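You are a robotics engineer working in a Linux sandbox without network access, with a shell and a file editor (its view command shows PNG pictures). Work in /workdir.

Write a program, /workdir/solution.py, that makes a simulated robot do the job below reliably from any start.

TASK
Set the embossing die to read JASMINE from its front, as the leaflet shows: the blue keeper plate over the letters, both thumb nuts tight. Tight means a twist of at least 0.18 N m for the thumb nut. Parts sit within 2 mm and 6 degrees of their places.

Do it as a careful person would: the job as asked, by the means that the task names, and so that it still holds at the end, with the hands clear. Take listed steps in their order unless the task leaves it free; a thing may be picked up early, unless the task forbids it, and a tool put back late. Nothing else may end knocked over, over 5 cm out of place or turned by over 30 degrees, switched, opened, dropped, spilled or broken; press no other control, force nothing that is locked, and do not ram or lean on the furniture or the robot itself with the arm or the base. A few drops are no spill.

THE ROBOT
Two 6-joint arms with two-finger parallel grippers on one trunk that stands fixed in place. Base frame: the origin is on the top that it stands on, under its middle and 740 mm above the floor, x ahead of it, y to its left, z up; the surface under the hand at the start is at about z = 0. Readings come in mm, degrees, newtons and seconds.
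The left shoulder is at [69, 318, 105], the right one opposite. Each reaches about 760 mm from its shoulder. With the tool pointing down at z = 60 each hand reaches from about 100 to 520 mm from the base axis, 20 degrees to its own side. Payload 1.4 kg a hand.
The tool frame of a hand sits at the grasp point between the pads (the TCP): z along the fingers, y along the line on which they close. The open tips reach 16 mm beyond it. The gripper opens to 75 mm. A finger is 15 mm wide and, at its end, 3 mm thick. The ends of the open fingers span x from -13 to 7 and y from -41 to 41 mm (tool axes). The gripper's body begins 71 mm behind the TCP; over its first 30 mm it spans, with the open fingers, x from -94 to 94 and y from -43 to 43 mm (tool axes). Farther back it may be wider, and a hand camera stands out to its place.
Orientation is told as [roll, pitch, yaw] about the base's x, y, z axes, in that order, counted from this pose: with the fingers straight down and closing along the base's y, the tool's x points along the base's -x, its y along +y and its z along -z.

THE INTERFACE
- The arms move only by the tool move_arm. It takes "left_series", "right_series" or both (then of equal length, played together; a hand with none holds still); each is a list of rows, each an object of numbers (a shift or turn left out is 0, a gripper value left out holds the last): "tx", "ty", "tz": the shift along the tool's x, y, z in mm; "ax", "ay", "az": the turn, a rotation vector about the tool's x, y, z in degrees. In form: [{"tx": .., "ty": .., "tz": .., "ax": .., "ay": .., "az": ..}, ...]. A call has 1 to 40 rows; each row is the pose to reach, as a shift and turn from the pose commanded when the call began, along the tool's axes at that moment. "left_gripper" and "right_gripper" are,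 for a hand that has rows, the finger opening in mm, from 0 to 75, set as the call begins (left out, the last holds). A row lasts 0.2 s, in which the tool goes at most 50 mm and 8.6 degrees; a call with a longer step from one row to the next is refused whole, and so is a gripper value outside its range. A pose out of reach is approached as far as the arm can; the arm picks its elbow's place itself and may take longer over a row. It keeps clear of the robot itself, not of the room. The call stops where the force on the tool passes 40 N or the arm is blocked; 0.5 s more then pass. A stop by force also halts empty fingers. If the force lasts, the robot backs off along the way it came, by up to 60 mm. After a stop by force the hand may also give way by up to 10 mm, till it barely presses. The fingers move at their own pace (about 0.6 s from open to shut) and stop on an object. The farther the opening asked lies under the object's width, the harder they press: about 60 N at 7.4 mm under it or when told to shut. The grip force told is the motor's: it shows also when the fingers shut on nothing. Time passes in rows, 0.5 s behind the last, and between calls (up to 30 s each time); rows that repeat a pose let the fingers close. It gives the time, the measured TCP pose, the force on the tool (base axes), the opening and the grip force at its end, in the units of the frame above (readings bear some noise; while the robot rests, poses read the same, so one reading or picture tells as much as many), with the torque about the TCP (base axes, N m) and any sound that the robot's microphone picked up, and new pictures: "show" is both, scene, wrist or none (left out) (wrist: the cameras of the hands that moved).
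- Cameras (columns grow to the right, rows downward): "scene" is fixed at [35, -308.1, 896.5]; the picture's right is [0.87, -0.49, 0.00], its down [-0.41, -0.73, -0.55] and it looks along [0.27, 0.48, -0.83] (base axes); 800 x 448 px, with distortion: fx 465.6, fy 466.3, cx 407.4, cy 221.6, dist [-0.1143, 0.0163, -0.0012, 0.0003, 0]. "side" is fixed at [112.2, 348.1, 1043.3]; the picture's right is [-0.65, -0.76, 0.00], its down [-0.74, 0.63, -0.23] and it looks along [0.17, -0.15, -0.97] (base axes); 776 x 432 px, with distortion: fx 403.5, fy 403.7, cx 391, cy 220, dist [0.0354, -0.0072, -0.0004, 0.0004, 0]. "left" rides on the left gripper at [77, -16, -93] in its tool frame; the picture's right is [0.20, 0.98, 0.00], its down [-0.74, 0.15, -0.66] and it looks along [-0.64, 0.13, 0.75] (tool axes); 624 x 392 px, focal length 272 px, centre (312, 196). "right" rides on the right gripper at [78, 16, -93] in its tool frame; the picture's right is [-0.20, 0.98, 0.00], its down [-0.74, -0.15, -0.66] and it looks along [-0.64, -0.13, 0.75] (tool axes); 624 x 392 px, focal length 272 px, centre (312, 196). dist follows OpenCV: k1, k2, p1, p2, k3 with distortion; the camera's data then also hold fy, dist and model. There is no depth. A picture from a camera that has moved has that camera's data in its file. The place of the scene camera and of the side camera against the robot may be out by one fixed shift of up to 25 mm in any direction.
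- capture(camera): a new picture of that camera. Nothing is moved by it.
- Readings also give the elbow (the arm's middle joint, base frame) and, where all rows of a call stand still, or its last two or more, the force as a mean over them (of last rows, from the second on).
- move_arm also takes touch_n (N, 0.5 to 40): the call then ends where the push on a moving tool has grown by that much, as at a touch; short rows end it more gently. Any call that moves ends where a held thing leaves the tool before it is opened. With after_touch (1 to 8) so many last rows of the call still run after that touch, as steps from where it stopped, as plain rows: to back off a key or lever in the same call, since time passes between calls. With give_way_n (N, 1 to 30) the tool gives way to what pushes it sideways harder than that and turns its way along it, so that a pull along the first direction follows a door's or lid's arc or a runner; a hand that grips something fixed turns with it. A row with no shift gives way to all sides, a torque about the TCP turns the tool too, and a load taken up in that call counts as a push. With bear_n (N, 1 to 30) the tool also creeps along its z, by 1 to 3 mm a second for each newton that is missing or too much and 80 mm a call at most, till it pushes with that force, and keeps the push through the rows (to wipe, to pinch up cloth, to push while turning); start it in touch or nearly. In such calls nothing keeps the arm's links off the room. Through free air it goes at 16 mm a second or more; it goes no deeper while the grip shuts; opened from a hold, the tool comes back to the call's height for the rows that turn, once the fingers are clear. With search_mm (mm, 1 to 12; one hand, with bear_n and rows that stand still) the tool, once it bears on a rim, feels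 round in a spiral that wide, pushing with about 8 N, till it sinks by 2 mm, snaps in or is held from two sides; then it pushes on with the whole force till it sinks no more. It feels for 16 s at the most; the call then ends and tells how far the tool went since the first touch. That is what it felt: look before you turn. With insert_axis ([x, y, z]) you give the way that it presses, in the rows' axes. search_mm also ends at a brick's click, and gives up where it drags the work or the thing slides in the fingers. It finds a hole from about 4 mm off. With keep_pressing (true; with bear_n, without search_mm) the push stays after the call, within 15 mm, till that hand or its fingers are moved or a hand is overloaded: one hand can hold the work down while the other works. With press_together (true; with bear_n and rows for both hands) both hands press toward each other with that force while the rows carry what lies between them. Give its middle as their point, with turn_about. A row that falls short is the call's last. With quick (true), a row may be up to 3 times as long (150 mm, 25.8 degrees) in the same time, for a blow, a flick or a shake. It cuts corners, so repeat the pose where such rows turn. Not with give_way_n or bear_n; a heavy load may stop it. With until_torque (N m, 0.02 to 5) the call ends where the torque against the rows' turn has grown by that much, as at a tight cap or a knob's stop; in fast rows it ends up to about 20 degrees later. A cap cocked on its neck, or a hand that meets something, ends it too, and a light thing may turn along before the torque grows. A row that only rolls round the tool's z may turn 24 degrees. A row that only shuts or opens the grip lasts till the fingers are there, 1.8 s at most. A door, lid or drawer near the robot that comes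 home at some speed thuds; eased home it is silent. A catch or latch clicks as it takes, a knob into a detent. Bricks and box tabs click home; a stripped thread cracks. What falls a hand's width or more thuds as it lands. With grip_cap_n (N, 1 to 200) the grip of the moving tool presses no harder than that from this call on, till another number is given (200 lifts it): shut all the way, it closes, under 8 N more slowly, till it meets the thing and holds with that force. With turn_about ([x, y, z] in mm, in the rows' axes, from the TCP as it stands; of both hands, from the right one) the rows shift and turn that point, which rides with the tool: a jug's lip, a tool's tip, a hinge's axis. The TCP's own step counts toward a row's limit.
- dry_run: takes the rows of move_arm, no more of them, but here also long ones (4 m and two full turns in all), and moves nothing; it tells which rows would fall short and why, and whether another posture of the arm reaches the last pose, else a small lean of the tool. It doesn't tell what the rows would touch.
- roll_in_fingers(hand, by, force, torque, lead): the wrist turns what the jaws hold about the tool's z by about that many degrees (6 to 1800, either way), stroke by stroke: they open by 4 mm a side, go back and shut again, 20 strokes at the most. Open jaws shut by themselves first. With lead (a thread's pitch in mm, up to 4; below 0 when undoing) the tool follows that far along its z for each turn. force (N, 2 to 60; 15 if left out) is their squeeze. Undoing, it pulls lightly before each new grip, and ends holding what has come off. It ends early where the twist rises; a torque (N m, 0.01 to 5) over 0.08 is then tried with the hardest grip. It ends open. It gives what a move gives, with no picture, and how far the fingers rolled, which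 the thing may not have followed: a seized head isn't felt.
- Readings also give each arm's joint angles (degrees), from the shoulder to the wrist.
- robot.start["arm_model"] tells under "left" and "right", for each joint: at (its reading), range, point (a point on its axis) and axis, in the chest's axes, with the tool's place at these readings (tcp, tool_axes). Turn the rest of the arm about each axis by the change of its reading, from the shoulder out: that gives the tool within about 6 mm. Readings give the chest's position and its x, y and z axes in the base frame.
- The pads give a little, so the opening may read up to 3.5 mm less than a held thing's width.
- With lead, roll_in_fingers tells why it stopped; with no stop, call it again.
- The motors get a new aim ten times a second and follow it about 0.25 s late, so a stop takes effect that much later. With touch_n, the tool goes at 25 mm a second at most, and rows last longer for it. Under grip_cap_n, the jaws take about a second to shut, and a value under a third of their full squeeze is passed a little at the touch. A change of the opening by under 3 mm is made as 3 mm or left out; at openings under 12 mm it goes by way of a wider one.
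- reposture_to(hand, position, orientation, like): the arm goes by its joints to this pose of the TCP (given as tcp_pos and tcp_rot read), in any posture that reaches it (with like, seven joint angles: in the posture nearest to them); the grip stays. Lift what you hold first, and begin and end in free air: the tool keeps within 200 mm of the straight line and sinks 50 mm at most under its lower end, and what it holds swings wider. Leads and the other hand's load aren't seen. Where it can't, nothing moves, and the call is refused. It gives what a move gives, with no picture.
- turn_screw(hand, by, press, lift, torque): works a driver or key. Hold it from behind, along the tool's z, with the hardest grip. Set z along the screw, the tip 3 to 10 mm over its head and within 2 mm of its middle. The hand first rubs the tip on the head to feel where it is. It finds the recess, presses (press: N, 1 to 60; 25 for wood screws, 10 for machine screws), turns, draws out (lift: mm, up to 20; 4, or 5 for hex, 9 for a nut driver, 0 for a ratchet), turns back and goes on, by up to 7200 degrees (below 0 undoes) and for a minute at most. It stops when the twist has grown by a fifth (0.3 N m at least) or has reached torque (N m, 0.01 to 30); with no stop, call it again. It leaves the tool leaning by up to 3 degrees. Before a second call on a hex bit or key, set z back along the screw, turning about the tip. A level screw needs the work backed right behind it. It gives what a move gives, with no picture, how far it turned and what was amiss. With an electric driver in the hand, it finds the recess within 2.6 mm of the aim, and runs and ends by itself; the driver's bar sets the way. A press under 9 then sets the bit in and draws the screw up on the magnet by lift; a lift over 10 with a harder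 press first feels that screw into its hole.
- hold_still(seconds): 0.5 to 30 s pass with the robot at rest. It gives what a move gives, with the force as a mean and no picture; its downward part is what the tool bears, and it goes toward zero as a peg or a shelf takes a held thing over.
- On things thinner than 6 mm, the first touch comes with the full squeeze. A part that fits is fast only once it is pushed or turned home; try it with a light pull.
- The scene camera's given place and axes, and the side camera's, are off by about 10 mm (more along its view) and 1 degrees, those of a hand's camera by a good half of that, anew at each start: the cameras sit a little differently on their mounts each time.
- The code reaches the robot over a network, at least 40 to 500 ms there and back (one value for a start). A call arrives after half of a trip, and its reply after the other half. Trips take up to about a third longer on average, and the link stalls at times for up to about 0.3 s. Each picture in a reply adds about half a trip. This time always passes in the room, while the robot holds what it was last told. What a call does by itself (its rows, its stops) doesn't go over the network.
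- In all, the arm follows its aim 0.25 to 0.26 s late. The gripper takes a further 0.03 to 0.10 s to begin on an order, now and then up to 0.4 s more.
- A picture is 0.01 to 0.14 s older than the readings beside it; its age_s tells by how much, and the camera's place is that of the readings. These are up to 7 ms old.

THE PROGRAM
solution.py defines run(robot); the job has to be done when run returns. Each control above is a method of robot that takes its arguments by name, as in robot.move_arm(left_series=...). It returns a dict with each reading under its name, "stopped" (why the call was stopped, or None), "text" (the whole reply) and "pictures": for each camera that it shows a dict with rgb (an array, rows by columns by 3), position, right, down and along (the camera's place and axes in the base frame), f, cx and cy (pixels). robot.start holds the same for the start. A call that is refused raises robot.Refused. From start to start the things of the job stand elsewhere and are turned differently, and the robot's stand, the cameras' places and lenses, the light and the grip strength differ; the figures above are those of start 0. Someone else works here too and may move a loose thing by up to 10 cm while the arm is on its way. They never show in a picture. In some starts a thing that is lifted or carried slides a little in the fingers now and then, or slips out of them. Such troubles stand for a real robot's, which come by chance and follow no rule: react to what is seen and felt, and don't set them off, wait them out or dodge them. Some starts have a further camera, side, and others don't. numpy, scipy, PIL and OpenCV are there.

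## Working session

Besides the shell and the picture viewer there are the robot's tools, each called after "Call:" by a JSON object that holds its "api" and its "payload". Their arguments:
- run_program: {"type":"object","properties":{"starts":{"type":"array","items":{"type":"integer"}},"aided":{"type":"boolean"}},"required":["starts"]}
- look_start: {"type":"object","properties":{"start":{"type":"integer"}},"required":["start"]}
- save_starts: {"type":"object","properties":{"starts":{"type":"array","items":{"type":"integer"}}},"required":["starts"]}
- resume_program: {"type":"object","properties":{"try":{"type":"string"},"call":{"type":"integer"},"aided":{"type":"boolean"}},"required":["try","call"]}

Start 0 reads:
t: 0.0
left_tcp_pos: [189.0, 628.5, 113.2]
left_tcp_rot: [0.5, 0.1, 0.1]
left_wrist_force: [-0.1, -0.3, 1.0]
left_wrist_torque: [0.03, -0.04, -0.01]
left_gripper_width: 75.0
left_grip_force: 0.0
left_joint angles: [-62.1, 21.6, 0.0, 81.5, 76.5, 90.3, -62.0]
left_elbow: [114.8, 404.0, 350.0]
right_tcp_pos: [396.9, -296.1, 121.0]
right_tcp_rot: [0.2, 1.8, 0.0]
right_wrist_force: [-0.6, 0.2, 0.4]
right_wrist_torque: [-0.01, -0.01, 0.02]
right_gripper_width: 75.0
right_grip_force: 0.0
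right_joint angles: [0.5, 26.2, 0.0, 73.4, 82.1, 89.7, 0.5]
right_elbow: [197.0, -299.1, 342.1]
chest position: [-0.0, -0.1, 104.8]
chest axes: [[1.0, 0.0, 0.0], [0.0, 1.0, 0.0], [0.0, 0.0, 1.0]]
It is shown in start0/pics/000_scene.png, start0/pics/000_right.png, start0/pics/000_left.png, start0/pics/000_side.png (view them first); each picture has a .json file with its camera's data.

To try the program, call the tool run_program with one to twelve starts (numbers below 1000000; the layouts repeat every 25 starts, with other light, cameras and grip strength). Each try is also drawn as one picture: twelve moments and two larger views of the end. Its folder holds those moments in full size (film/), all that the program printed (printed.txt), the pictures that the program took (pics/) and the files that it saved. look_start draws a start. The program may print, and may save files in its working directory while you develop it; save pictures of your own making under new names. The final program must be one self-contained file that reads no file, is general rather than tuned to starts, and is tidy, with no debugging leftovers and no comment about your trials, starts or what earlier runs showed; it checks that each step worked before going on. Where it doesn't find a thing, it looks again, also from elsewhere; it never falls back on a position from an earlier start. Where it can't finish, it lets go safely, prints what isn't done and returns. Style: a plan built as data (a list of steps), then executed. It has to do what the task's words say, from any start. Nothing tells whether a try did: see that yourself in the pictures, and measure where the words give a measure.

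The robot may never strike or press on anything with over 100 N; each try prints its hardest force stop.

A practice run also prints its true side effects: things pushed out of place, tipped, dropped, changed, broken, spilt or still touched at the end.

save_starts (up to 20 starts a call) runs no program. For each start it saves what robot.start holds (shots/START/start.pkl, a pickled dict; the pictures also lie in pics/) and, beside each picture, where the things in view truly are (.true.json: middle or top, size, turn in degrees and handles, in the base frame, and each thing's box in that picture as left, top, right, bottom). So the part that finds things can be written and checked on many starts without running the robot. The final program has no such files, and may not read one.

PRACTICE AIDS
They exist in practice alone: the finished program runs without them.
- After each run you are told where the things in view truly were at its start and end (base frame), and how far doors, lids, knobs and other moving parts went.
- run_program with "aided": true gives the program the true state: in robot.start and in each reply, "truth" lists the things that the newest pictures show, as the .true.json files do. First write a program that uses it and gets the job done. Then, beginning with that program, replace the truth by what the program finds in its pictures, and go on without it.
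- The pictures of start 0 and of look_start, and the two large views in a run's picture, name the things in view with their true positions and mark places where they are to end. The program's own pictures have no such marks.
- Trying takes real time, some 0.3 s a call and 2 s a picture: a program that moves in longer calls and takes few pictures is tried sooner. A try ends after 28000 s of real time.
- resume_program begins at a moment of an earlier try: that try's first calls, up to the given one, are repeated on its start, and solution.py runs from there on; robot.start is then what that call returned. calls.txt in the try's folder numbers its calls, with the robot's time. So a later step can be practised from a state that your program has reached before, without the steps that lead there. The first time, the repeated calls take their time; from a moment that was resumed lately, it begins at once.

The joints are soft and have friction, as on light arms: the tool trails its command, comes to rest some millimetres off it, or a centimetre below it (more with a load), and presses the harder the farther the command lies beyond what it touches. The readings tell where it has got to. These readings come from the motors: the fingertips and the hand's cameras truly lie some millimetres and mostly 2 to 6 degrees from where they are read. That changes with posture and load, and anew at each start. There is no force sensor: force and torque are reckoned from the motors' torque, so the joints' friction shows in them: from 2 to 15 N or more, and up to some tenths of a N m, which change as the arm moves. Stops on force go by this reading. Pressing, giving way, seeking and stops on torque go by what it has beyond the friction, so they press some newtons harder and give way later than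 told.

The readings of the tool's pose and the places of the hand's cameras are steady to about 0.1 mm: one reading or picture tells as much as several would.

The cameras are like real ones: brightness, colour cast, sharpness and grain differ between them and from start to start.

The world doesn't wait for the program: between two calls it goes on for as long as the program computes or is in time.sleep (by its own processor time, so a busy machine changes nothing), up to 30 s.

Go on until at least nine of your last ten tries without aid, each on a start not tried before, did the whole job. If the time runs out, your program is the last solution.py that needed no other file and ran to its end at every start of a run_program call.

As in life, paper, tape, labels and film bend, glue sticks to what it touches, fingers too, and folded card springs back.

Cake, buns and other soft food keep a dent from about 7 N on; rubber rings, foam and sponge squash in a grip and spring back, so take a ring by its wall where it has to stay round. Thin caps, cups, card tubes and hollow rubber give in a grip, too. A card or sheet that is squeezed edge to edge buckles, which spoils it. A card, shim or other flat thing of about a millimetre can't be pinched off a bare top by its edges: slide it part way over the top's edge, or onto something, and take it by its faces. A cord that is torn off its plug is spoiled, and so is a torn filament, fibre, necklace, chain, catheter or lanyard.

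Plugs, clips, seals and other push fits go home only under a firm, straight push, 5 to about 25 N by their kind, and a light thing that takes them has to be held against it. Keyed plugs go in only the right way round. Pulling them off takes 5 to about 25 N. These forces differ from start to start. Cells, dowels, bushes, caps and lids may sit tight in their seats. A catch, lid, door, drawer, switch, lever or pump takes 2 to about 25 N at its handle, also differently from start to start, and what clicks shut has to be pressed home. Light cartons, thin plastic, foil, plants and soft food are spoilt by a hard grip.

```bash
cd /workdir; ls -laR . | head -50; cat start0/pics/*.json; nproc; free -g; python3 -c "import cv2, scipy, numpy, sys; print(cv2.__version__, scipy.__version__, numpy.__version__, sys.version)"
```

```text
.:
total 16
drwxr-xr-x  4 agent agent 4096 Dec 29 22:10 .
drwxr-xr-x 22 root  root  4096 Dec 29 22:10 ..
drwxr-xr-x  2 agent agent 4096 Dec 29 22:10 pics
drwxr-xr-x  3 agent agent 4096 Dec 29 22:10 start0

./pics:
total 8
drwxr-xr-x 2 agent agent 4096 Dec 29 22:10 .
drwxr-xr-x 4 agent agent 4096 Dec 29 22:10 ..

./start0:
total 12
drwxr-xr-x 3 agent agent 4096 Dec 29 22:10 .
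drwxr-xr-x 4 agent agent 4096 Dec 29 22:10 ..
drwxr-xr-x 2 agent agent 4096 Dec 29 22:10 pics

./start0/pics:
total 1668
drwxr-xr-x 2 agent agent   4096 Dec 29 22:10 .
drwxr-xr-x 3 agent agent   4096 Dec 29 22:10 ..
-rw-r--r-- 1 agent agent    195 Jan  1  1970 000_left.json
-rw-r--r-- 1 agent agent 359791 Jan  1  1970 000_left.png
-rw-r--r-- 1 agent agent    198 Jan  1  1970 000_right.json
-rw-r--r-- 1 agent agent 319997 Jan  1  1970 000_right.png
-rw-r--r-- 1 agent agent    273 Jan  1  1970 000_scene.json
-rw-r--r-- 1 agent agent 463123 Jan  1  1970 000_scene.png
-rw-r--r-- 1 agent agent    276 Jan  1  1970 000_side.json
-rw-r--r-- 1 agent agent 529022 Jan  1  1970 000_side.png
{"position": [111.7, 610.9, 205.7], "right": [-0.2051, 0.9787, 0.0098], "down": [0.7395, 0.1485, 0.6566], "along": [0.6412, 0.1419, -0.7542], "f": 271.9, "cx": 312.0, "cy": 196.0, "age_s": 0.041}{"position": [322.3, -281.5, 216.2], "right": [0.2034, 0.9791, -0.0017], "down": [0.7582, -0.1564, 0.6329], "along": [0.6195, -0.1301, -0.7742], "f": 271.9, "cx": 312.0, "cy": 196.0, "age_s": 0.037}{"position": [35.0, -308.1, 896.5], "right": [0.8697, -0.4935, 0.0], "down": [-0.4118, -0.7257, -0.5511], "along": [0.272, 0.4793, -0.8345], "f": 465.6, "cx": 407.4, "cy": 221.6, "fy": 466.3, "dist": [-0.1143, 0.0163, -0.0012, 0.0003, 0], "model": "radial", "age_s": 0.071}{"position": [112.2, 348.1, 1043.3], "right": [-0.6498, -0.7601, 0.0], "down": [-0.7398, 0.6325, -0.2295], "along": [0.1745, -0.1492, -0.9733], "f": 403.5, "cx": 391.0, "cy": 220.0, "fy": 403.7, "dist": [0.0354, -0.0072, -0.0004, 0.0004, 0], "model": "radial", "age_s": 0.057}2
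               total        used        free      shared  buff/cache   available
Mem:               3           0           3           0           0           3
Swap:              0           0           0
4.12.0 1.16.1 2.3.5 3.13.15 (main, Aug  5 2026, 12:25:43) [GCC 15.3.0]
```

View /workdir/start0/pics/000_scene.png

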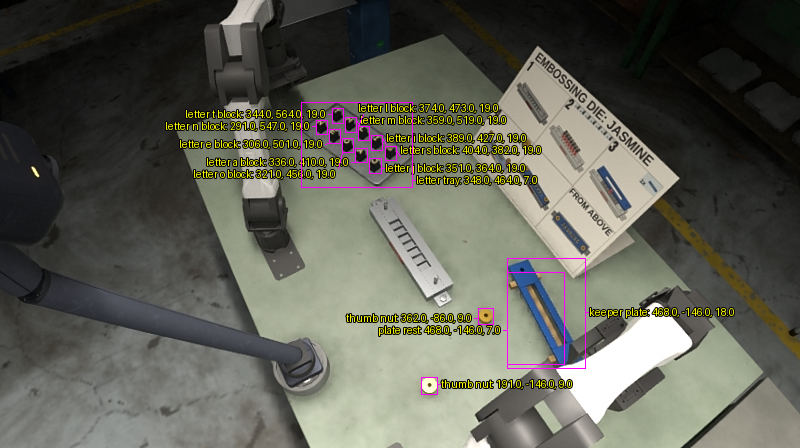

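View /workdir/start0/pics/000_right.png

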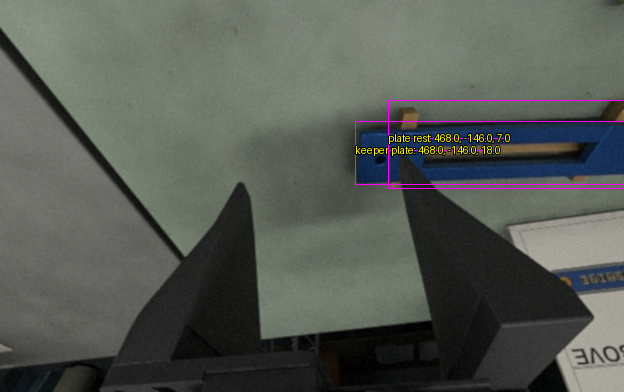

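View /workdir/start0/pics/000_left.png

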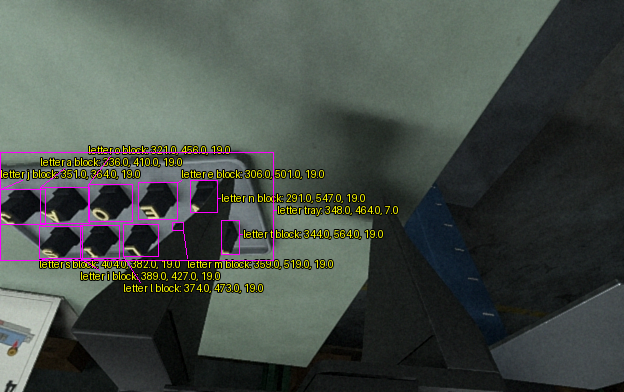

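View /workdir/start0/pics/000_side.png

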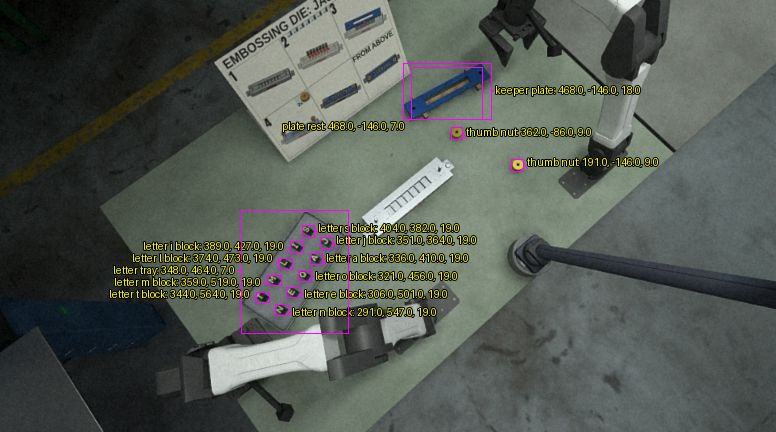

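Call:
{"api": "save_starts", "payload": {"starts": [0,1,2,3,4,5,6,7,8,9,10,11,12,13,14,15,16,17,18,19]}}

```text
shots/0: start.pkl, pics/000_scene.true.json, pics/000_right.true.json, pics/000_left.true.json, pics/000_side.true.json
shots/1: start.pkl, pics/000_scene.true.json, pics/000_right.true.json, pics/000_left.true.json, pics/000_side.true.json
shots/2: start.pkl, pics/000_scene.true.json, pics/000_right.true.json, pics/000_left.true.json, pics/000_side.true.json
shots/3: start.pkl, pics/000_scene.true.json, pics/000_right.true.json, pics/000_left.true.json, pics/000_side.true.json
shots/4: start.pkl, pics/000_scene.true.json, pics/000_right.true.json, pics/000_left.true.json, pics/000_side.true.json
shots/5: start.pkl, pics/000_scene.true.json, pics/000_right.true.json, pics/000_left.true.json, pics/000_side.true.json
shots/6: start.pkl, pics/000_scene.true.json, pics/000_right.true.json, pics/000_left.true.json, pics/000_side.true.json
shots/7: start.pkl, pics/000_scene.true.json, pics/000_right.true.json, pics/000_left.true.json, pics/000_side.true.json
shots/8: start.pkl, pics/000_scene.true.json, pics/000_right.true.json, pics/000_left.true.json, pics/000_side.true.json
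shots/9: start.pkl, pics/000_scene.true.json, pics/000_right.true.json, pics/000_left.true.json, pics/000_side.true.json
shots/10: start.pkl, pics/000_scene.true.json, pics/000_right.true.json, pics/000_left.true.json, pics/000_side.true.json
shots/11: start.pkl, pics/000_scene.true.json, pics/000_right.true.json, pics/000_left.true.json, pics/000_side.true.json
shots/12: start.pkl, pics/000_scene.true.json, pics/000_right.true.json, pics/000_left.true.json, pics/000_side.true.json
shots/13: start.pkl, pics/000_scene.true.json, pics/000_right.true.json, pics/000_left.true.json, pics/000_side.true.json
shots/14: start.pkl, pics/000_scene.true.json, pics/000_right.true.json, pics/000_left.true.json, pics/000_side.true.json
shots/15: start.pkl, pics/000_scene.true.json, pics/000_right.true.json, pics/000_left.true.json, pics/000_side.true.json
shots/16: start.pkl, pics/000_scene.true.json, pics/000_right.true.json, pics/000_left.true.json, pics/000_side.true.json
shots/17: start.pkl, pics/000_scene.true.json, pics/000_right.true.json, pics/000_left.true.json, pics/000_side.true.json
shots/18: start.pkl, pics/000_scene.true.json, pics/000_right.true.json, pics/000_left.true.json, pics/000_side.true.json
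shots/19: start.pkl, pics/000_scene.true.json, pics/000_right.true.json, pics/000_left.true.json, pics/000_side.true.json
```

Call:
{"api": "look_start", "payload": {"start": 1}}

```text
t: 0.0
left_tcp_pos: [387.9, 220.3, 117.1]
left_tcp_rot: [-0.2, 0.6, -0.1]
left_wrist_force: [-0.6, -0.2, 0.1]
left_wrist_torque: [0.02, 0.02, 0.0]
left_gripper_width: 75.0
left_grip_force: 0.1
left_joint angles: [11.9, 24.7, 0.0, 76.3, 79.5, 89.7, 11.8]
left_elbow: [187.8, 273.0, 345.2]
right_tcp_pos: [397.3, -295.8, 120.8]
right_tcp_rot: [0.3, 1.7, -0.1]
right_wrist_force: [1.0, -1.2, -0.2]
right_wrist_torque: [0.0, -0.03, 0.0]
right_gripper_width: 75.0
right_grip_force: 0.0
right_joint angles: [0.5, 26.2, 0.0, 73.5, 82.0, 89.7, 0.5]
right_elbow: [197.0, -299.0, 342.0]
chest position: [-0.1, -0.3, 104.9]
chest axes: [[1.0, 0.0, 0.0], [0.0, 1.0, 0.0], [0.0, 0.0, 1.0]]
pictures: runs/002_start1/pics/000_scene.png, runs/002_start1/pics/000_right.png, runs/002_start1/pics/000_left.png, runs/002_start1/pics/000_side.png
```

```bash
cd /workdir; ls shots/0 shots/0/pics runs/*; python3 -c "
import json,pickle
d=json.load(open('shots/0/pics/000_scene.true.json'))
print(json.dumps(d)[:6000])
s=pickle.load(open('shots/0/start.pkl','rb'))
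for k,v in s.items():
    if k!='pictures': print(k, repr(v)[:3000])
for k,v in s['pictures'].items(): print(k,{a:(b if a!='rgb' else b.shape) for a,b in v.items()})
"
```

```text
runs/002_start1:
pics

shots/0:
pics
start.pkl

shots/0/pics:
000_left.json
000_left.png
000_left.true.json
000_right.json
000_right.png
000_right.true.json
000_scene.json
000_scene.png
000_scene.true.json
000_side.json
000_side.png
000_side.true.json
{"time_s": 0.0, "things": [{"name": "letter j block", "centre": [351.0, 364.0, 19.0], "size": [16.0, 24.0, 30.0], "yaw": -72.0, "tilt": 0, "foot_top_z": [4.0, 34.0], "box": [369, 158, 381, 173]}, {"name": "letter a block", "centre": [336.0, 410.0, 19.0], "size": [16.0, 24.0, 30.0], "yaw": -72.0, "tilt": 0, "foot_top_z": [4.0, 34.0], "box": [355, 148, 367, 162]}, {"name": "letter s block", "centre": [404.0, 382.0, 19.0], "size": [16.0, 24.0, 30.0], "yaw": -72.0, "tilt": 0, "foot_top_z": [4.0, 34.0], "box": [385, 146, 396, 160]}, {"name": "letter m block", "centre": [359.0, 519.0, 19.0], "size": [16.0, 24.0, 30.0], "yaw": -72.0, "tilt": 0, "foot_top_z": [4.0, 34.0], "box": [345, 117, 356, 132]}, {"name": "letter i block", "centre": [389.0, 427.0, 19.0], "size": [16.0, 24.0, 30.0], "yaw": -72.0, "tilt": 0, "foot_top_z": [4.0, 34.0], "box": [371, 135, 382, 150]}, {"name": "letter n block", "centre": [291.0, 547.0, 19.0], "size": [16.0, 24.0, 30.0], "yaw": -72.0, "tilt": 0, "foot_top_z": [4.0, 34.0], "box": [316, 120, 327, 134]}, {"name": "letter e block", "centre": [306.0, 501.0, 19.0], "size": [16.0, 24.0, 30.0], "yaw": -72.0, "tilt": 0, "foot_top_z": [4.0, 34.0], "box": [329, 129, 340, 143]}, {"name": "keeper plate", "centre": [468.0, -146.0, 18.0], "size": [248.0, 48.0, 8.0], "yaw": -100.0, "tilt": 0, "foot_top_z": [14.0, 22.0], "box": [507, 258,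 585, 368]}, {"name": "thumb nut", "centre": [362.0, -86.0, 9.0], "size": [29.0, 29.0, 18.0], "yaw": 113.0, "tilt": 0, "foot_top_z": [0.0, 18.0], "box": [478, 308, 493, 324]}, {"name": "thumb nut", "centre": [191.0, -146.0, 9.0], "size": [29.0, 29.0, 18.0], "yaw": 150.0, "tilt": 0, "foot_top_z": [0.0, 18.0], "box": [421, 377, 437, 394]}, {"name": "letter t block", "centre": [344.0, 564.0, 19.0], "size": [16.0, 24.0, 30.0], "yaw": -72.0, "tilt": 0, "foot_top_z": [4.0, 34.0], "box": [332, 108, 343, 123]}, {"name": "plate rest", "centre": [468.0, -146.0, 7.0], "size": [182.0, 72.0, 14.0], "yaw": -100.0, "tilt": 0, "foot_top_z": [0.0, 14.0], "box": [507, 272, 564, 364]}, {"name": "letter o block", "centre": [321.0, 456.0, 19.0], "size": [16.0, 24.0, 30.0], "yaw": -72.0, "tilt": 0, "foot_top_z": [4.0, 34.0], "box": [342, 138, 353, 152]}, {"name": "letter tray", "centre": [348.0, 464.0, 7.0], "size": [280.0, 135.0, 14.0], "yaw": -72.0, "tilt": 0, "foot_top_z": [0.0, 14.0], "box": [301, 102, 412, 187]}, {"name": "letter l block", "centre": [374.0, 473.0, 19.0], "size": [16.0, 24.0, 30.0], "yaw": -72.0, "tilt": 0, "foot_top_z": [4.0, 34.0], "box": [358, 126, 369, 140]}]}
stopped None
text 't: 0.0\nleft_tcp_pos: [189.0, 628.5, 113.2]\nleft_tcp_rot: [0.5, 0.1, 0.1]\nleft_wrist_force: [-0.1, -0.3, 1.0]\nleft_wrist_torque: [0.03, -0.04, -0.01]\nleft_gripper_width: 75.0\nleft_grip_force: 0.0\nleft_joint angles: [-62.1, 21.6, 0.0, 81.5, 76.5, 90.3, -62.0]\nleft_elbow: [114.8, 404.0, 350.0]\nright_tcp_pos: [396.9, -296.1, 121.0]\nright_tcp_rot: [0.2, 1.8, 0.0]\nright_wrist_force: [-0.6, 0.2, 0.4]\nright_wrist_torque: [-0.01, -0.01, 0.02]\nright_gripper_width: 75.0\nright_grip_force: 0.0\nright_joint angles: [0.5, 26.2, 0.0, 73.4, 82.1, 89.7, 0.5]\nright_elbow: [197.0, -299.1, 342.1]\nchest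 position: [-0.0, -0.1, 104.8]\nchest axes: [[1.0, 0.0, 0.0], [0.0, 1.0, 0.0], [0.0, 0.0, 1.0]]'
t 0.0
left_tcp_pos [189.0, 628.5, 113.2]
left_tcp_rot [0.5, 0.1, 0.1]
left_wrist_force [-0.1, -0.3, 1.0]
left_wrist_torque [0.03, -0.04, -0.01]
left_gripper_width 75.0
left_grip_force 0.0
left_joint angles [-62.1, 21.6, 0.0, 81.5, 76.5, 90.3, -62.0]
left_elbow [114.8, 404.0, 350.0]
right_tcp_pos [396.9, -296.1, 121.0]
right_tcp_rot [0.2, 1.8, 0.0]
right_wrist_force [-0.6, 0.2, 0.4]
right_wrist_torque [-0.01, -0.01, 0.02]
right_gripper_width 75.0
right_grip_force 0.0
right_joint angles [0.5, 26.2, 0.0, 73.4, 82.1, 89.7, 0.5]
right_elbow [197.0, -299.1, 342.1]
chest position [-0.0, -0.1, 104.8]
chest axes [[1.0, 0.0, 0.0], [0.0, 1.0, 0.0], [0.0, 0.0, 1.0]]
arm_model {'left': {'at': [-62.09, 21.62, 0.0, 81.46, 76.48, 90.34, -61.96], 'range': [[-148.0, 173.0], [-88.0, 118.0], [0.0, 0.0], [2.0, 175.0], [-88.0, 88.0], [2.0, 178.0], [-118.0, 118.0]], 'point': [[60.0, 300.0, -40.9], [69.4, 317.7, 0.0], [69.4, 317.7, 0.0], [114.9, 403.6, 245.5], [233.0, 626.5, 248.5], [251.7, 661.9, 174.8], [233.1, 627.4, 139.2]], 'axis': [[0.0, 0.0, -1.0], [-0.8837, 0.468, 0.0], [0.0, 0.0, 0.0], [-0.8837, 0.468, 0.0], [-0.8837, 0.468, 0.0], [0.468, 0.8837, 0.0076], [0.0017, -0.0095, 1.0]], 'slides': [False, False, False, False, False, False, False], 'tcp': [188.9, 628.5, 8.2], 'tool_axes': [[-1.0, -0.0023, 0.0017], [-0.0023, 1.0, 0.0095], [-0.0017, 0.0095, -1.0]]}, 'right': {'at': [0.47, 26.24, 0.0, 73.43, 82.08, 89.74, 0.5], 'range': [[-148.0, 173.0], [-88.0, 118.0], [0.0, 0.0], [2.0, 175.0], [-88.0, 88.0], [2.0, 178.0], [-118.0, 118.0]], 'point': [[60.0, -300.0, -40.9], [80.0, -299.8, 0.0], [80.0, -299.8, 0.0], [196.7, -298.8, 236.8], [448.3, -296.8, 254.8], [485.5, -296.5, 179.6], [445.0, -296.7,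 145.6]], 'axis': [[0.0, 0.0, 1.0], [-0.0083, 1.0, 0.0], [0.0, 0.0, 0.0], [-0.0083, 1.0, 0.0], [-0.0083, 1.0, 0.0], [-0.9995, -0.0083, 0.0306], [-0.0306, 0.0043, -0.9995]], 'slides': [False, False, False, False, False, False, False], 'tcp': [397.0, -296.1, 16.0], 'tool_axes': [[-0.9995, 0.0005, 0.0306], [0.0006, 1.0, 0.0043], [-0.0306, 0.0043, -0.9995]]}}
scene {'position': array([  35. , -308.1,  896.5]), 'right': array([ 0.8697, -0.4935,  0.    ]), 'down': array([-0.4118, -0.7257, -0.5511]), 'along': array([ 0.272 ,  0.4793, -0.8345]), 'f': 465.6, 'cx': 407.4, 'cy': 221.6, 'fy': 466.3, 'dist': array([-0.1143,  0.0163, -0.0012,  0.0003,  0.    ]), 'model': 'radial', 'age_s': 0.071, 'rgb': (448, 800, 3)}
right {'position': array([ 322.3, -281.5,  216.2]), 'right': array([ 0.2034,  0.9791, -0.0017]), 'down': array([ 0.7582, -0.1564,  0.6329]), 'along': array([ 0.6195, -0.1301, -0.7742]), 'f': 271.9, 'cx': 312.0, 'cy': 196.0, 'age_s': 0.037, 'rgb': (392, 624, 3)}
left {'position': array([111.7, 610.9, 205.7]), 'right': array([-0.2051,  0.9787,  0.0098]), 'down': array([0.7395, 0.1485, 0.6566]), 'along': array([ 0.6412,  0.1419, -0.7542]), 'f': 271.9, 'cx': 312.0, 'cy': 196.0, 'age_s': 0.041, 'rgb': (392, 624, 3)}
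side {'position': array([ 112.2,  348.1, 1043.3]), 'right': array([-0.6498, -0.7601,  0.    ]), 'down': array([-0.7398,  0.6325, -0.2295]), 'along': array([ 0.1745, -0.1492, -0.9733]), 'f': 403.5, 'cx': 391.0, 'cy': 220.0, 'fy': 403.7, 'dist': array([ 0.0354, -0.0072, -0.0004,  0.0004,  0.    ]), 'model': 'radial', 'age_s': 0.057, 'rgb': (432, 776, 3)}
```

View /workdir/runs/002_start1/pics/000_scene.png

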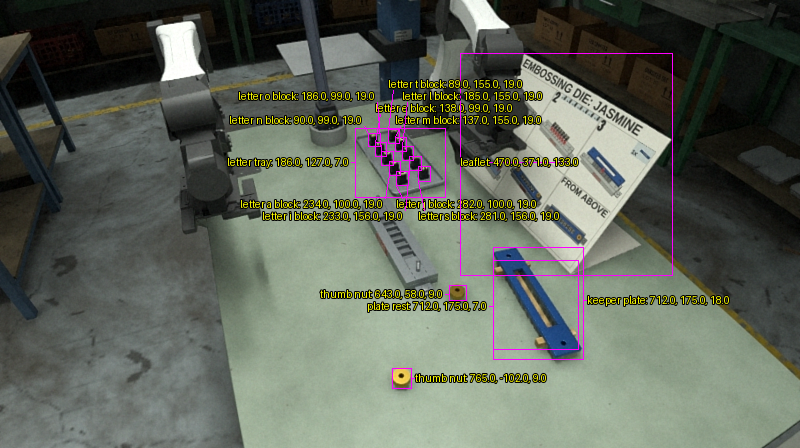

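Call:
{"api": "save_starts", "payload": {"starts": [20,21,22,23,24]}}

```text
shots/20: start.pkl, pics/000_scene.true.json, pics/000_right.true.json, pics/000_left.true.json, pics/000_side.true.json
shots/21: start.pkl, pics/000_scene.true.json, pics/000_right.true.json, pics/000_left.true.json, pics/000_side.true.json
shots/22: start.pkl, pics/000_scene.true.json, pics/000_right.true.json, pics/000_left.true.json, pics/000_side.true.json
shots/23: start.pkl, pics/000_scene.true.json, pics/000_right.true.json, pics/000_left.true.json, pics/000_side.true.json
shots/24: start.pkl, pics/000_scene.true.json, pics/000_right.true.json, pics/000_left.true.json, pics/000_side.true.json
```

```bash
cd /workdir; mkdir -p dev; cat > dev/ov.py <<'E'
import json,pickle,cv2,numpy as np,glob
for s in range(25):
    d={}
    for f in glob.glob(f'shots/{s}/pics/*.true.json'):
        for t in json.load(open(f))['things']:
            d[(t['name'],tuple(t.get('centre',t.get('top',[]))))]=t
    st=pickle.load(open(f'shots/{s}/start.pkl','rb'))
    print('==',s,[ (k,st[k]['rgb'].shape[:2],np.round(st[k]['position']).tolist()) for k in ('scene','side') if k in st], st['left_tcp_pos'],st['right_tcp_pos'],st['chest position'])
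    print('   ','; '.join(f"{k[0]} {list(map(int,k[1]))} y{t['yaw']:.0f}" for k,t in sorted(d.items()) if 'block' not in k[0]))
    print('   ',' '.join(f"{k[0][7]}{list(map(int,k[1][:2]))}y{t['yaw']:.0f}" for k,t in sorted(d.items()) if 'block' in k[0]))
ims=[]
for s in range(25):
    st=pickle.load(open(f'shots/{s}/start.pkl','rb'))
    im=cv2.resize(st['scene']['rgb'][:,:,::-1],(640,360)); cv2.putText(im,str(s),(5,25),0,1,(0,255,255),2); ims.append(im)
ims+= [np.zeros_like(ims[0])]*2
for k in range(3):
    cv2.imwrite(f'dev/ov{k}.png',np.vstack([np.hstack(ims[k*9+3*r:k*9+3*r+3]) for r in range(3)]))
E
python3 dev/ov.py
```

```text
== 0 [] [189.0, 628.5, 113.2] [396.9, -296.1, 121.0] [-0.0, -0.1, 104.8]
    keeper plate [468, -146, 18] y-100; letter tray [348, 464, 7] y-72; plate rest [468, -146, 7] y-100; thumb nut [191, -146, 9] y150; thumb nut [362, -86, 9] y113
    a[336, 410]y-72 e[306, 501]y-72 i[389, 427]y-72 j[351, 364]y-72 l[374, 473]y-72 m[359, 519]y-72 n[291, 547]y-72 o[321, 456]y-72 s[404, 382]y-72 t[344, 564]y-72
== 1 [] [387.9, 220.3, 117.1] [397.3, -295.8, 120.8] [-0.1, -0.3, 104.9]
    keeper plate [712, 175, 18] y-7; leaflet [470, 371, 133] y2; letter tray [186, 127, 7] y0; plate rest [712, 175, 7] y-7; thumb nut [643, 58, 9] y109; thumb nut [765, -102, 9] y8
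    a[234, 100]y0 e[138, 99]y0 i[233, 156]y0 j[282, 100]y0 l[185, 155]y0 m[137, 155]y0 n[90, 99]y0 o[186, 99]y0 s[281, 156]y0 t[89, 155]y0
== 2 [] [388.2, 219.7, 117.7] [395.6, -296.5, 123.8] [0.2, -0.0, 104.9]
    keeper plate [753, 138, 18] y24; leaflet [422, 366, 133] y-3; letter tray [263, 122, 7] y11; plate rest [753, 138, 7] y24; thumb nut [548, -90, 9] y172; thumb nut [792, -51, 9] y21
    a[315, 104]y11 e[221, 86]y11 i[304, 159]y11 j[362, 113]y11 l[257, 150]y11 m[210, 141]y11 n[173, 77]y11 o[268, 95]y11 s[352, 168]y11 t[163, 132]y11
== 3 [] [386.2, 220.9, 144.3] [398.8, -295.9, 119.8] [-0.2, -0.0, 105.0]
    keeper plate [748, 125, 18] y31; leaflet [555, 333, 133] y-1; letter tray [270, 80, 7] y25; plate rest [748, 125, 7] y31; thumb nut [592, 88, 9] y104; thumb nut [774, -104, 9] y26
    a[325, 75]y25 e[238, 34]y25 i[301, 126]y25 j[368, 95]y25 l[258, 105]y25 m[214, 85]y25 n[194, 14]y25 o[281, 54]y25 s[345, 146]y25 t[171, 65]y25
== 4 [] [159.3, 540.5, 124.2] [378.3, -407.4, 129.8] [0.2, -0.1, 105.1]
    keeper plate [291, -15, 18] y-149; leaflet [497, -101, 133] y-130; plate rest [291, -15, 7] y-149; thumb nut [111, 95, 9] y-152; thumb nut [127, -46, 9] y-120
    a[542, 397]y-159 e[631, 431]y-159 i[562, 345]y-159 j[497, 380]y-159 m[651, 379]y-159 n[676, 448]y-159 o[586, 414]y-159 s[517, 327]y-159
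== 5 [] [396.0, 296.2, 136.1] [397.5, -295.9, 120.8] [0.1, -0.1, 105.1]
    keeper plate [672, 189, 18] y-5; leaflet [485, 380, 133] y1; letter tray [265, 175, 7] y-7; plate rest [672, 189, 7] y-5; thumb nut [494, -73, 9] y-44; thumb nut [743, 112, 9] y81
    a[309, 141]y-7 e[214, 153]y-7 i[316, 196]y-7 j[357, 135]y-7 l[269, 202]y-7 m[221, 208]y-7 n[166, 159]y-7 o[262, 147]y-7 s[364, 190]y-7 t[173, 214]y-7
== 6 [] [186.1, 622.1, 113.9] [397.9, -296.2, 124.1] [-0.0, 0.2, 104.8]
    keeper plate [235, -5, 18] y-156; leaflet [494, -34, 133] y-138; plate rest [235, -5, 7] y-156; thumb nut [77, 85, 9] y-138; thumb nut [167, 97, 9] y-159
    a[504, 433]y-152 e[589, 478]y-152 i[530, 383]y-152 j[462, 411]y-152 m[615, 428]y-152 n[632, 500]y-152 o[547, 455]y-152 s[488, 361]y-152
== 7 [] [388.1, 220.8, 121.7] [398.3, -296.2, 126.5] [0.1, -0.2, 105.2]
    keeper plate [670, 86, 18] y-25; leaflet [617, 300, 133] y-5; letter tray [249, 23, 7] y29; plate rest [670, 86, 7] y-25; thumb nut [616, -133, 9] y114; thumb nut [708, -97, 9] y-178
    a[305, 22]y29 e[221, -25]y29 i[278, 71]y29 j[347, 45]y29 l[236, 48]y29 m[194, 24]y29 n[178, -48]y29 o[263, -2]y29 s[320, 94]y29 t[152, 1]y29
== 8 [] [387.1, 221.1, 125.0] [398.2, -295.9, 120.1] [0.0, 0.0, 105.0]
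    keeper plate [752, 102, 18] y-25; leaflet [552, 311, 133] y-5; letter tray [234, 65, 7] y14; plate rest [752, 102, 7] y-25; thumb nut [732, -84, 9] y-15; thumb nut [768, -14, 9] y-86
    a[288, 50]y14 e[194, 27]y14 i[274, 104]y14 j[334, 61]y14 l[227, 93]y14 m[181, 81]y14 n[148, 15]y14 o[241, 38]y14 s[321, 116]y14 t[134, 70]y14
== 9 [] [189.0, 628.3, 115.0] [395.7, -296.2, 123.1] [-0.1, -0.0, 105.0]
    keeper plate [459, -148, 18] y-105; leaflet [660, 63, 133] y-97; letter tray [425, 460, 7] y-66; plate rest [459, -148, 7] y-105; thumb nut [312, -216, 9] y-62; thumb nut [451, 57, 9] y25
    a[419, 405]y-66 e[380, 492]y-66 i[470, 428]y-66 j[439, 361]y-66 l[451, 472]y-66 m[431, 515]y-66 n[360, 536]y-66 o[400, 448]y-66 s[490, 384]y-66 t[411, 559]y-66
== 10 [] [388.0, 220.7, 118.4] [396.8, -296.3, 121.6] [0.0, 0.0, 105.0]
    keeper plate [666, 140, 18] y19; leaflet [489, 360, 133] y-6; letter tray [234, 112, 7] y22; plate rest [666, 140, 7] y19; thumb nut [536, -69, 9] y-127; thumb nut [695, -84, 9] y143
    a[289, 104]y22 e[200, 68]y22 i[268, 156]y22 j[334, 122]y22 l[224, 138]y22 m[179, 120]y22 n[155, 50]y22 o[245, 86]y22 s[313, 174]y22 t[135, 102]y22
== 11 [] [188.5, 628.6, 112.5] [397.5, -296.0, 120.9] [-0.1, -0.0, 105.0]
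    keeper plate [183, -55, 18] y-157; leaflet [560, -24, 133] y-139; letter tray [558, 436, 7] y-157; plate rest [183, -55, 7] y-157; thumb nut [105, 152, 9] y-148; thumb nut [120, 78, 9] y-160
    a[502, 443]y-157 e[591, 480]y-157 i[524, 391]y-157 j[458, 424]y-157 l[568, 410]y-157 m[613, 429]y-157 n[635, 499]y-157 o[547, 462]y-157 s[480, 373]y-157
== 12 [] [389.6, 220.2, 147.8] [397.1, -296.2, 120.5] [-0.0, 0.1, 105.0]
    keeper plate [796, 121, 18] y23; leaflet [559, 314, 133] y2; letter tray [284, 84, 7] y19; plate rest [796, 121, 7] y23; thumb nut [709, 9, 9] y-159; thumb nut [744, -122, 9] y-59
    a[338, 74]y19 e[247, 42]y19 i[320, 127]y19 j[383, 89]y19 l[274, 111]y19 m[229, 95]y19 n[202, 27]y19 o[293, 58]y19 s[365, 142]y19 t[184, 80]y19
== 13 [] [187.4, 628.4, 109.1] [397.8, -295.8, 120.1] [0.0, -0.0, 104.9]
    keeper plate [442, 2, 18] y-76; letter tray [352, 576, 7] y-105; plate rest [442, 2, 7] y-76; thumb nut [297, -109, 9] y-68; thumb nut [349, -14, 9] y-102
    a[312, 537]y-105 e[337, 629]y-105 i[366, 522]y-105 j[300, 491]y-105 l[379, 568]y-105 m[391, 615]y-105 n[350, 676]y-105 o[325, 583]y-105 s[354, 476]y-105 t[404, 661]y-105
== 14 [] [188.6, 627.6, 112.7] [397.7, -296.3, 120.9] [-0.2, -0.1, 104.9]
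    keeper plate [451, -24, 18] y-78; letter tray [429, 558, 7] y-85; plate rest [451, -24, 7] y-78; thumb nut [184, 47, 9] y-89; thumb nut [351, -45, 9] y-101
    a[406, 508]y-85 e[397, 604]y-85 i[461, 513]y-85 j[410, 460]y-85 l[457, 561]y-85 m[453, 608]y-85 n[393, 651]y-85 o[401, 556]y-85 s[466, 465]y-85 t[449, 656]y-85
== 15 [] [387.6, 221.1, 124.1] [397.2, -296.2, 120.6] [-0.1, -0.0, 104.9]
    keeper plate [698, 144, 18] y18; leaflet [403, 357, 133] y-7; letter tray [244, 100, 7] y16; plate rest [698, 144, 7] y18; thumb nut [651, -105, 9] y-131; thumb nut [671, -41, 9] y47
    a[298, 86]y16 e[205, 60]y16 i[282, 140]y16 j[344, 99]y16 l[236, 126]y16 m[190, 113]y16 n[159, 46]y16 o[251, 73]y16 s[329, 153]y16 t[144, 100]y16
== 16 [] [397.1, 295.8, 115.4] [397.2, -296.4, 121.0] [0.1, -0.0, 105.1]
    keeper plate [16, -133, 18] y-137; leaflet [444, 7, 133] y-137; letter tray [456, 328, 7] y-145; plate rest [16, -133, 7] y-137; thumb nut [-135, 9, 9] y-51; thumb nut [41, 153, 9] y-92
    a[401, 324]y-145 e[480, 378]y-145 i[433, 278]y-145 j[361, 297]y-145 l[472, 305]y-145 m[512, 332]y-145 n[520, 406]y-145 o[441, 351]y-145 s[393, 251]y-145 t[551, 360]y-145
== 17 [] [388.0, 220.8, 124.7] [397.0, -296.3, 120.4] [0.0, 0.1, 105.0]
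    keeper plate [688, 97, 18] y-17; leaflet [559, 317, 133] y5; letter tray [222, 37, 7] y21; plate rest [688, 97, 7] y-17; thumb nut [726, -39, 9] y-113; thumb nut [730, -131, 9] y-2
    a[277, 29]y21 e[188, -7]y21 i[257, 81]y21 j[322, 46]y21 l[212, 63]y21 m[167, 46]y21 n[143, -24]y21 o[232, 11]y21 s[301, 98]y21 t[123, 28]y21
== 18 [] [159.4, 541.1, 124.6] [398.2, -295.6, 126.9] [0.1, -0.1, 105.0]
    keeper plate [455, 18, 18] y-67; letter tray [408, 517, 7] y-79; plate rest [455, 18, 7] y-67; thumb nut [241, 67, 9] y-128; thumb nut [247, -90, 9] y27
    a[390, 465]y-79 e[371, 559]y-79 i[445, 476]y-79 j[399, 418]y-79 l[435, 523]y-79 m[426, 570]y-79 n[361, 606]y-79 o[380, 512]y-79 s[454, 429]y-79 t[416, 617]y-79
== 19 [] [159.7, 541.8, 126.7] [398.6, -295.8, 127.2] [-0.1, 0.1, 105.0]
    keeper plate [202, -40, 18] y-130; leaflet [503, -41, 133] y-139; plate rest [202, -40, 7] y-130; thumb nut [101, 30, 9] y-112; thumb nut [131, 168, 9] y-160
    a[539, 394]y-154 e[625, 435]y-154 i[563, 343]y-154 j[495, 373]y-154 m[649, 385]y-154 n[668, 456]y-154 s[520, 322]y-154
== 20 [] [295.7, 377.6, 129.3] [397.6, -296.1, 120.5] [0.2, 0.1, 104.8]
    keeper plate [683, 72, 18] y-13; leaflet [560, 261, 133] y-4; letter tray [254, 21, 7] y22; thumb nut [696, -128, 9] y-137; thumb nut [707, -43, 9] y12
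    a[309, 13]y22 e[220, -23]y22 i[288, 65]y22 j[353, 31]y22 l[243, 47]y22 m[199, 29]y22 n[176, -41]y22 o[264, -5]y22 s[332, 83]y22 t[154, 10]y22
== 21 [] [188.7, 628.0, 107.7] [398.0, -295.8, 129.4] [0.2, 0.1, 104.9]
    keeper plate [437, 22, 18] y-59; letter tray [339, 568, 7] y-110; plate rest [437, 22, 7] y-59; thumb nut [221, -52, 9] y-119; thumb nut [230, 42, 9] y125
    a[297, 532]y-110 e[329, 622]y-110 i[349, 513]y-110 j[280, 487]y-110 l[365, 558]y-110 m[382, 603]y-110 n[345, 667]y-110 o[313, 577]y-110 s[333, 468]y-110 t[398, 649]y-110
== 22 [] [160.3, 541.4, 126.1] [398.7, -300.3, 129.0] [-0.0, -0.2, 104.9]
    keeper plate [261, -42, 18] y-139; leaflet [508, -89, 133] y-135; letter tray [552, 364, 7] y-149; plate rest [261, -42, 7] y-139; thumb nut [99, -83, 9] y-120; thumb nut [181, 151, 9] y-24
    a[496, 363]y-149 e[578, 413]y-149 i[526, 315]y-149 j[456, 338]y-149 m[608, 365]y-149 n[619, 438]y-149 o[537, 388]y-149 s[485, 290]y-149
== 23 [] [188.7, 628.7, 113.0] [398.0, -299.4, 124.3] [0.0, -0.2, 105.0]
    keeper plate [234, -73, 18] y-150; leaflet [552, -60, 133] y-136; plate rest [234, -73, 7] y-150; thumb nut [118, 81, 9] y73; thumb nut [134, 161, 9] y106
    a[539, 347]y-161 e[629, 379]y-161 i[557, 294]y-161 j[493, 331]y-161 m[648, 326]y-161 n[675, 394]y-161 s[512, 279]y-161
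== 24 [] [188.9, 628.3, 113.2] [397.9, -296.2, 120.8] [-0.1, 0.1, 105.0]
    keeper plate [450, -46, 18] y-67; letter tray [464, 495, 7] y-90; plate rest [450, -46, 7] y-67; thumb nut [183, 180, 9] y-85; thumb nut [252, 32, 9] y-94
    a[436, 447]y-90 e[436, 543]y-90 i[492, 447]y-90 j[436, 399]y-90 l[492, 495]y-90 m[492, 543]y-90 n[437, 591]y-90 o[436, 495]y-90 s[492, 399]y-90 t[493, 591]y-90Traceback (most recent call last):
  File "/workdir/dev/ov.py", line 14, in <module>
    im=cv2.resize(st['scene']['rgb'][:,:,::-1],(640,360)); cv2.putText(im,str(s),(5,25),0,1,(0,255,255),2); ims.append(im)
                  ~~^^^^^^^^^
KeyError: 'scene'
```

```bash
cd /workdir; cat > dev/ov.py <<'E'
import json,pickle,cv2,numpy as np,glob
ims=[]
for s in range(25):
    st=pickle.load(open(f'shots/{s}/start.pkl','rb'))['pictures']
    print(s,[ (k,st[k]['rgb'].shape[:2],st[k]['f'],np.round(st[k]['position']).tolist() if k[0]=='s' else '', st[k].get('model')) for k in st])
    im=cv2.resize(st['scene']['rgb'][:,:,::-1],(640,360)); cv2.putText(im,str(s),(5,25),0,1,(0,255,255),2); ims.append(im)
ims+= [np.zeros_like(ims[0])]*2
for k in range(3):
    cv2.imwrite(f'dev/ov{k}.png',np.vstack([np.hstack(ims[k*9+3*r:k*9+3*r+3]) for r in range(3)]))
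E
python3 dev/ov.py
```

```text
0 [('scene', (448, 800), 465.6, [35.0, -308.0, 896.0], 'radial'), ('right', (392, 624), 271.9, '', None), ('left', (392, 624), 271.9, '', None), ('side', (432, 776), 403.5, [112.0, 348.0, 1043.0], 'radial')]
1 [('scene', (448, 800), 474.9, [1122.0, -245.0, 670.0], 'radial'), ('right', (392, 624), 271.9, '', None), ('left', (392, 624), 271.9, '', None), ('side', (432, 776), 577.0, [209.0, -362.0, 1311.0], 'radial')]
2 [('scene', (448, 800), 500.7, [897.0, -361.0, 828.0], 'radial'), ('right', (392, 624), 271.9, '', None), ('left', (392, 624), 271.9, '', None), ('side', (432, 776), 577.0, [450.0, -412.0, 1287.0], 'radial')]
3 [('scene', (448, 800), 512.2, [43.0, -182.0, 812.0], 'radial'), ('right', (392, 624), 271.9, '', None), ('left', (392, 624), 271.9, '', None), ('side', (432, 776), 487.6, [732.0, -237.0, 936.0], 'radial')]
4 [('scene', (448, 800), 563.7, [-729.0, -153.0, 872.0], 'radial'), ('right', (392, 624), 271.9, '', None), ('left', (392, 624), 271.9, '', None), ('side', (432, 776), 577.0, [112.0, 344.0, 1133.0], 'radial')]
5 [('scene', (448, 800), 563.7, [-104.0, -168.0, 726.0], 'radial'), ('right', (392, 624), 271.9, '', None), ('left', (392, 624), 271.9, '', None), ('side', (432, 776), 544.0, [416.0, -254.0, 955.0], 'radial')]
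6 [('scene', (448, 800), 552.8, [-213.0, 220.0, 959.0], 'radial'), ('right', (392, 624), 271.9, '', None), ('left', (392, 624), 271.9, '', None), ('side', (432, 776), 508.9, [534.0, 363.0, 1123.0], 'radial')]
7 [('scene', (448, 800), 551.7, [825.0, -363.0, 832.0], 'radial'), ('right', (392, 624), 271.9, '', None), ('left', (392, 624), 271.9, '', None), ('side', (432, 776), 577.0, [214.0, -409.0, 1244.0], 'radial')]
8 [('scene', (448, 800), 563.7, [-255.0, -277.0, 1048.0], 'radial'), ('right', (392, 624), 271.9, '', None), ('left', (392, 624), 271.9, '', None), ('side', (432, 776), 577.0, [574.0, -234.0, 986.0], 'radial')]
9 [('scene', (448, 800), 430.5, [76.0, 639.0, 911.0], 'radial'), ('right', (392, 624), 271.9, '', None), ('left', (392, 624), 271.9, '', None), ('side', (432, 776), 577.0, [99.0, 67.0, 1054.0], 'radial')]
10 [('scene', (448, 800), 563.7, [894.0, -571.0, 1082.0], 'radial'), ('right', (392, 624), 271.9, '', None), ('left', (392, 624), 271.9, '', None), ('side', (432, 776), 459.8, [354.0, -122.0, 962.0], 'radial')]
11 [('scene', (448, 800), 563.7, [-279.0, 211.0, 882.0], 'radial'), ('right', (392, 624), 271.9, '', None), ('left', (392, 624), 271.9, '', None), ('side', (432, 776), 488.6, [248.0, 540.0, 1054.0], 'radial')]
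12 [('scene', (448, 800), 563.7, [1442.0, -350.0, 891.0], 'radial'), ('right', (392, 624), 271.9, '', None), ('left', (392, 624), 271.9, '', None), ('side', (432, 776), 577.0, [562.0, -350.0, 952.0], 'radial')]
13 [('scene', (448, 800), 513.8, [-131.0, -209.0, 913.0], 'radial'), ('right', (392, 624), 271.9, '', None), ('left', (392, 624), 271.9, '', None), ('side', (432, 776), 366.8, [151.0, 506.0, 1064.0], 'radial')]
14 [('scene', (448, 800), 563.7, [-217.0, -426.0, 630.0], 'radial'), ('right', (392, 624), 271.9, '', None), ('left', (392, 624), 271.9, '', None), ('side', (432, 776), 577.0, [-85.0, 394.0, 1379.0], 'radial')]
15 [('scene', (448, 800), 563.7, [984.0, -651.0, 1027.0], 'radial'), ('right', (392, 624), 271.9, '', None), ('left', (392, 624), 271.9, '', None), ('side', (432, 776), 481.7, [434.0, -58.0, 1004.0], 'radial')]
16 [('scene', (448, 800), 563.7, [-529.0, -623.0, 887.0], 'radial'), ('right', (392, 624), 271.9, '', None), ('left', (392, 624), 271.9, '', None), ('side', (432, 776), 577.0, [323.0, 1403.0, 1173.0], 'radial')]
17 [('scene', (448, 800), 469.9, [1088.0, -153.0, 686.0], 'radial'), ('right', (392, 624), 271.9, '', None), ('left', (392, 624), 271.9, '', None), ('side', (432, 776), 490.6, [536.0, -43.0, 988.0], 'radial')]
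18 [('scene', (448, 800), 488.5, [40.0, -385.0, 850.0], 'radial'), ('right', (392, 624), 271.9, '', None), ('left', (392, 624), 271.9, '', None), ('side', (432, 776), 478.0, [375.0, 124.0, 1086.0], 'radial')]
19 [('scene', (448, 800), 563.7, [495.0, 1117.0, 1054.0], 'radial'), ('right', (392, 624), 271.9, '', None), ('left', (392, 624), 271.9, '', None), ('side', (432, 776), 577.0, [43.0, 492.0, 1381.0], 'radial')]
20 [('scene', (448, 800), 563.7, [1353.0, -388.0, 878.0], 'radial'), ('right', (392, 624), 271.9, '', None), ('left', (392, 624), 271.9, '', None), ('side', (432, 776), 502.7, [434.0, -230.0, 981.0], 'radial')]
21 [('scene', (448, 800), 527.1, [-49.0, -462.0, 743.0], 'radial'), ('right', (392, 624), 271.9, '', None), ('left', (392, 624), 271.9, '', None), ('side', (432, 776), 508.5, [380.0, 564.0, 1036.0], 'radial')]
22 [('scene', (448, 800), 502.3, [430.0, 736.0, 905.0], 'radial'), ('right', (392, 624), 271.9, '', None), ('left', (392, 624), 271.9, '', None), ('side', (432, 776), 527.0, [-11.0, 121.0, 1021.0], 'radial')]
23 [('scene', (448, 800), 563.7, [455.0, 839.0, 836.0], 'radial'), ('right', (392, 624), 271.9, '', None), ('left', (392, 624), 271.9, '', None), ('side', (432, 776), 577.0, [-10.0, 363.0, 1399.0], 'radial')]
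24 [('scene', (448, 800), 509.4, [-25.0, -440.0, 763.0], 'radial'), ('right', (392, 624), 271.9, '', None), ('left', (392, 624), 271.9, '', None), ('side', (432, 776), 577.0, [104.0, 39.0, 1055.0], 'radial')]
```

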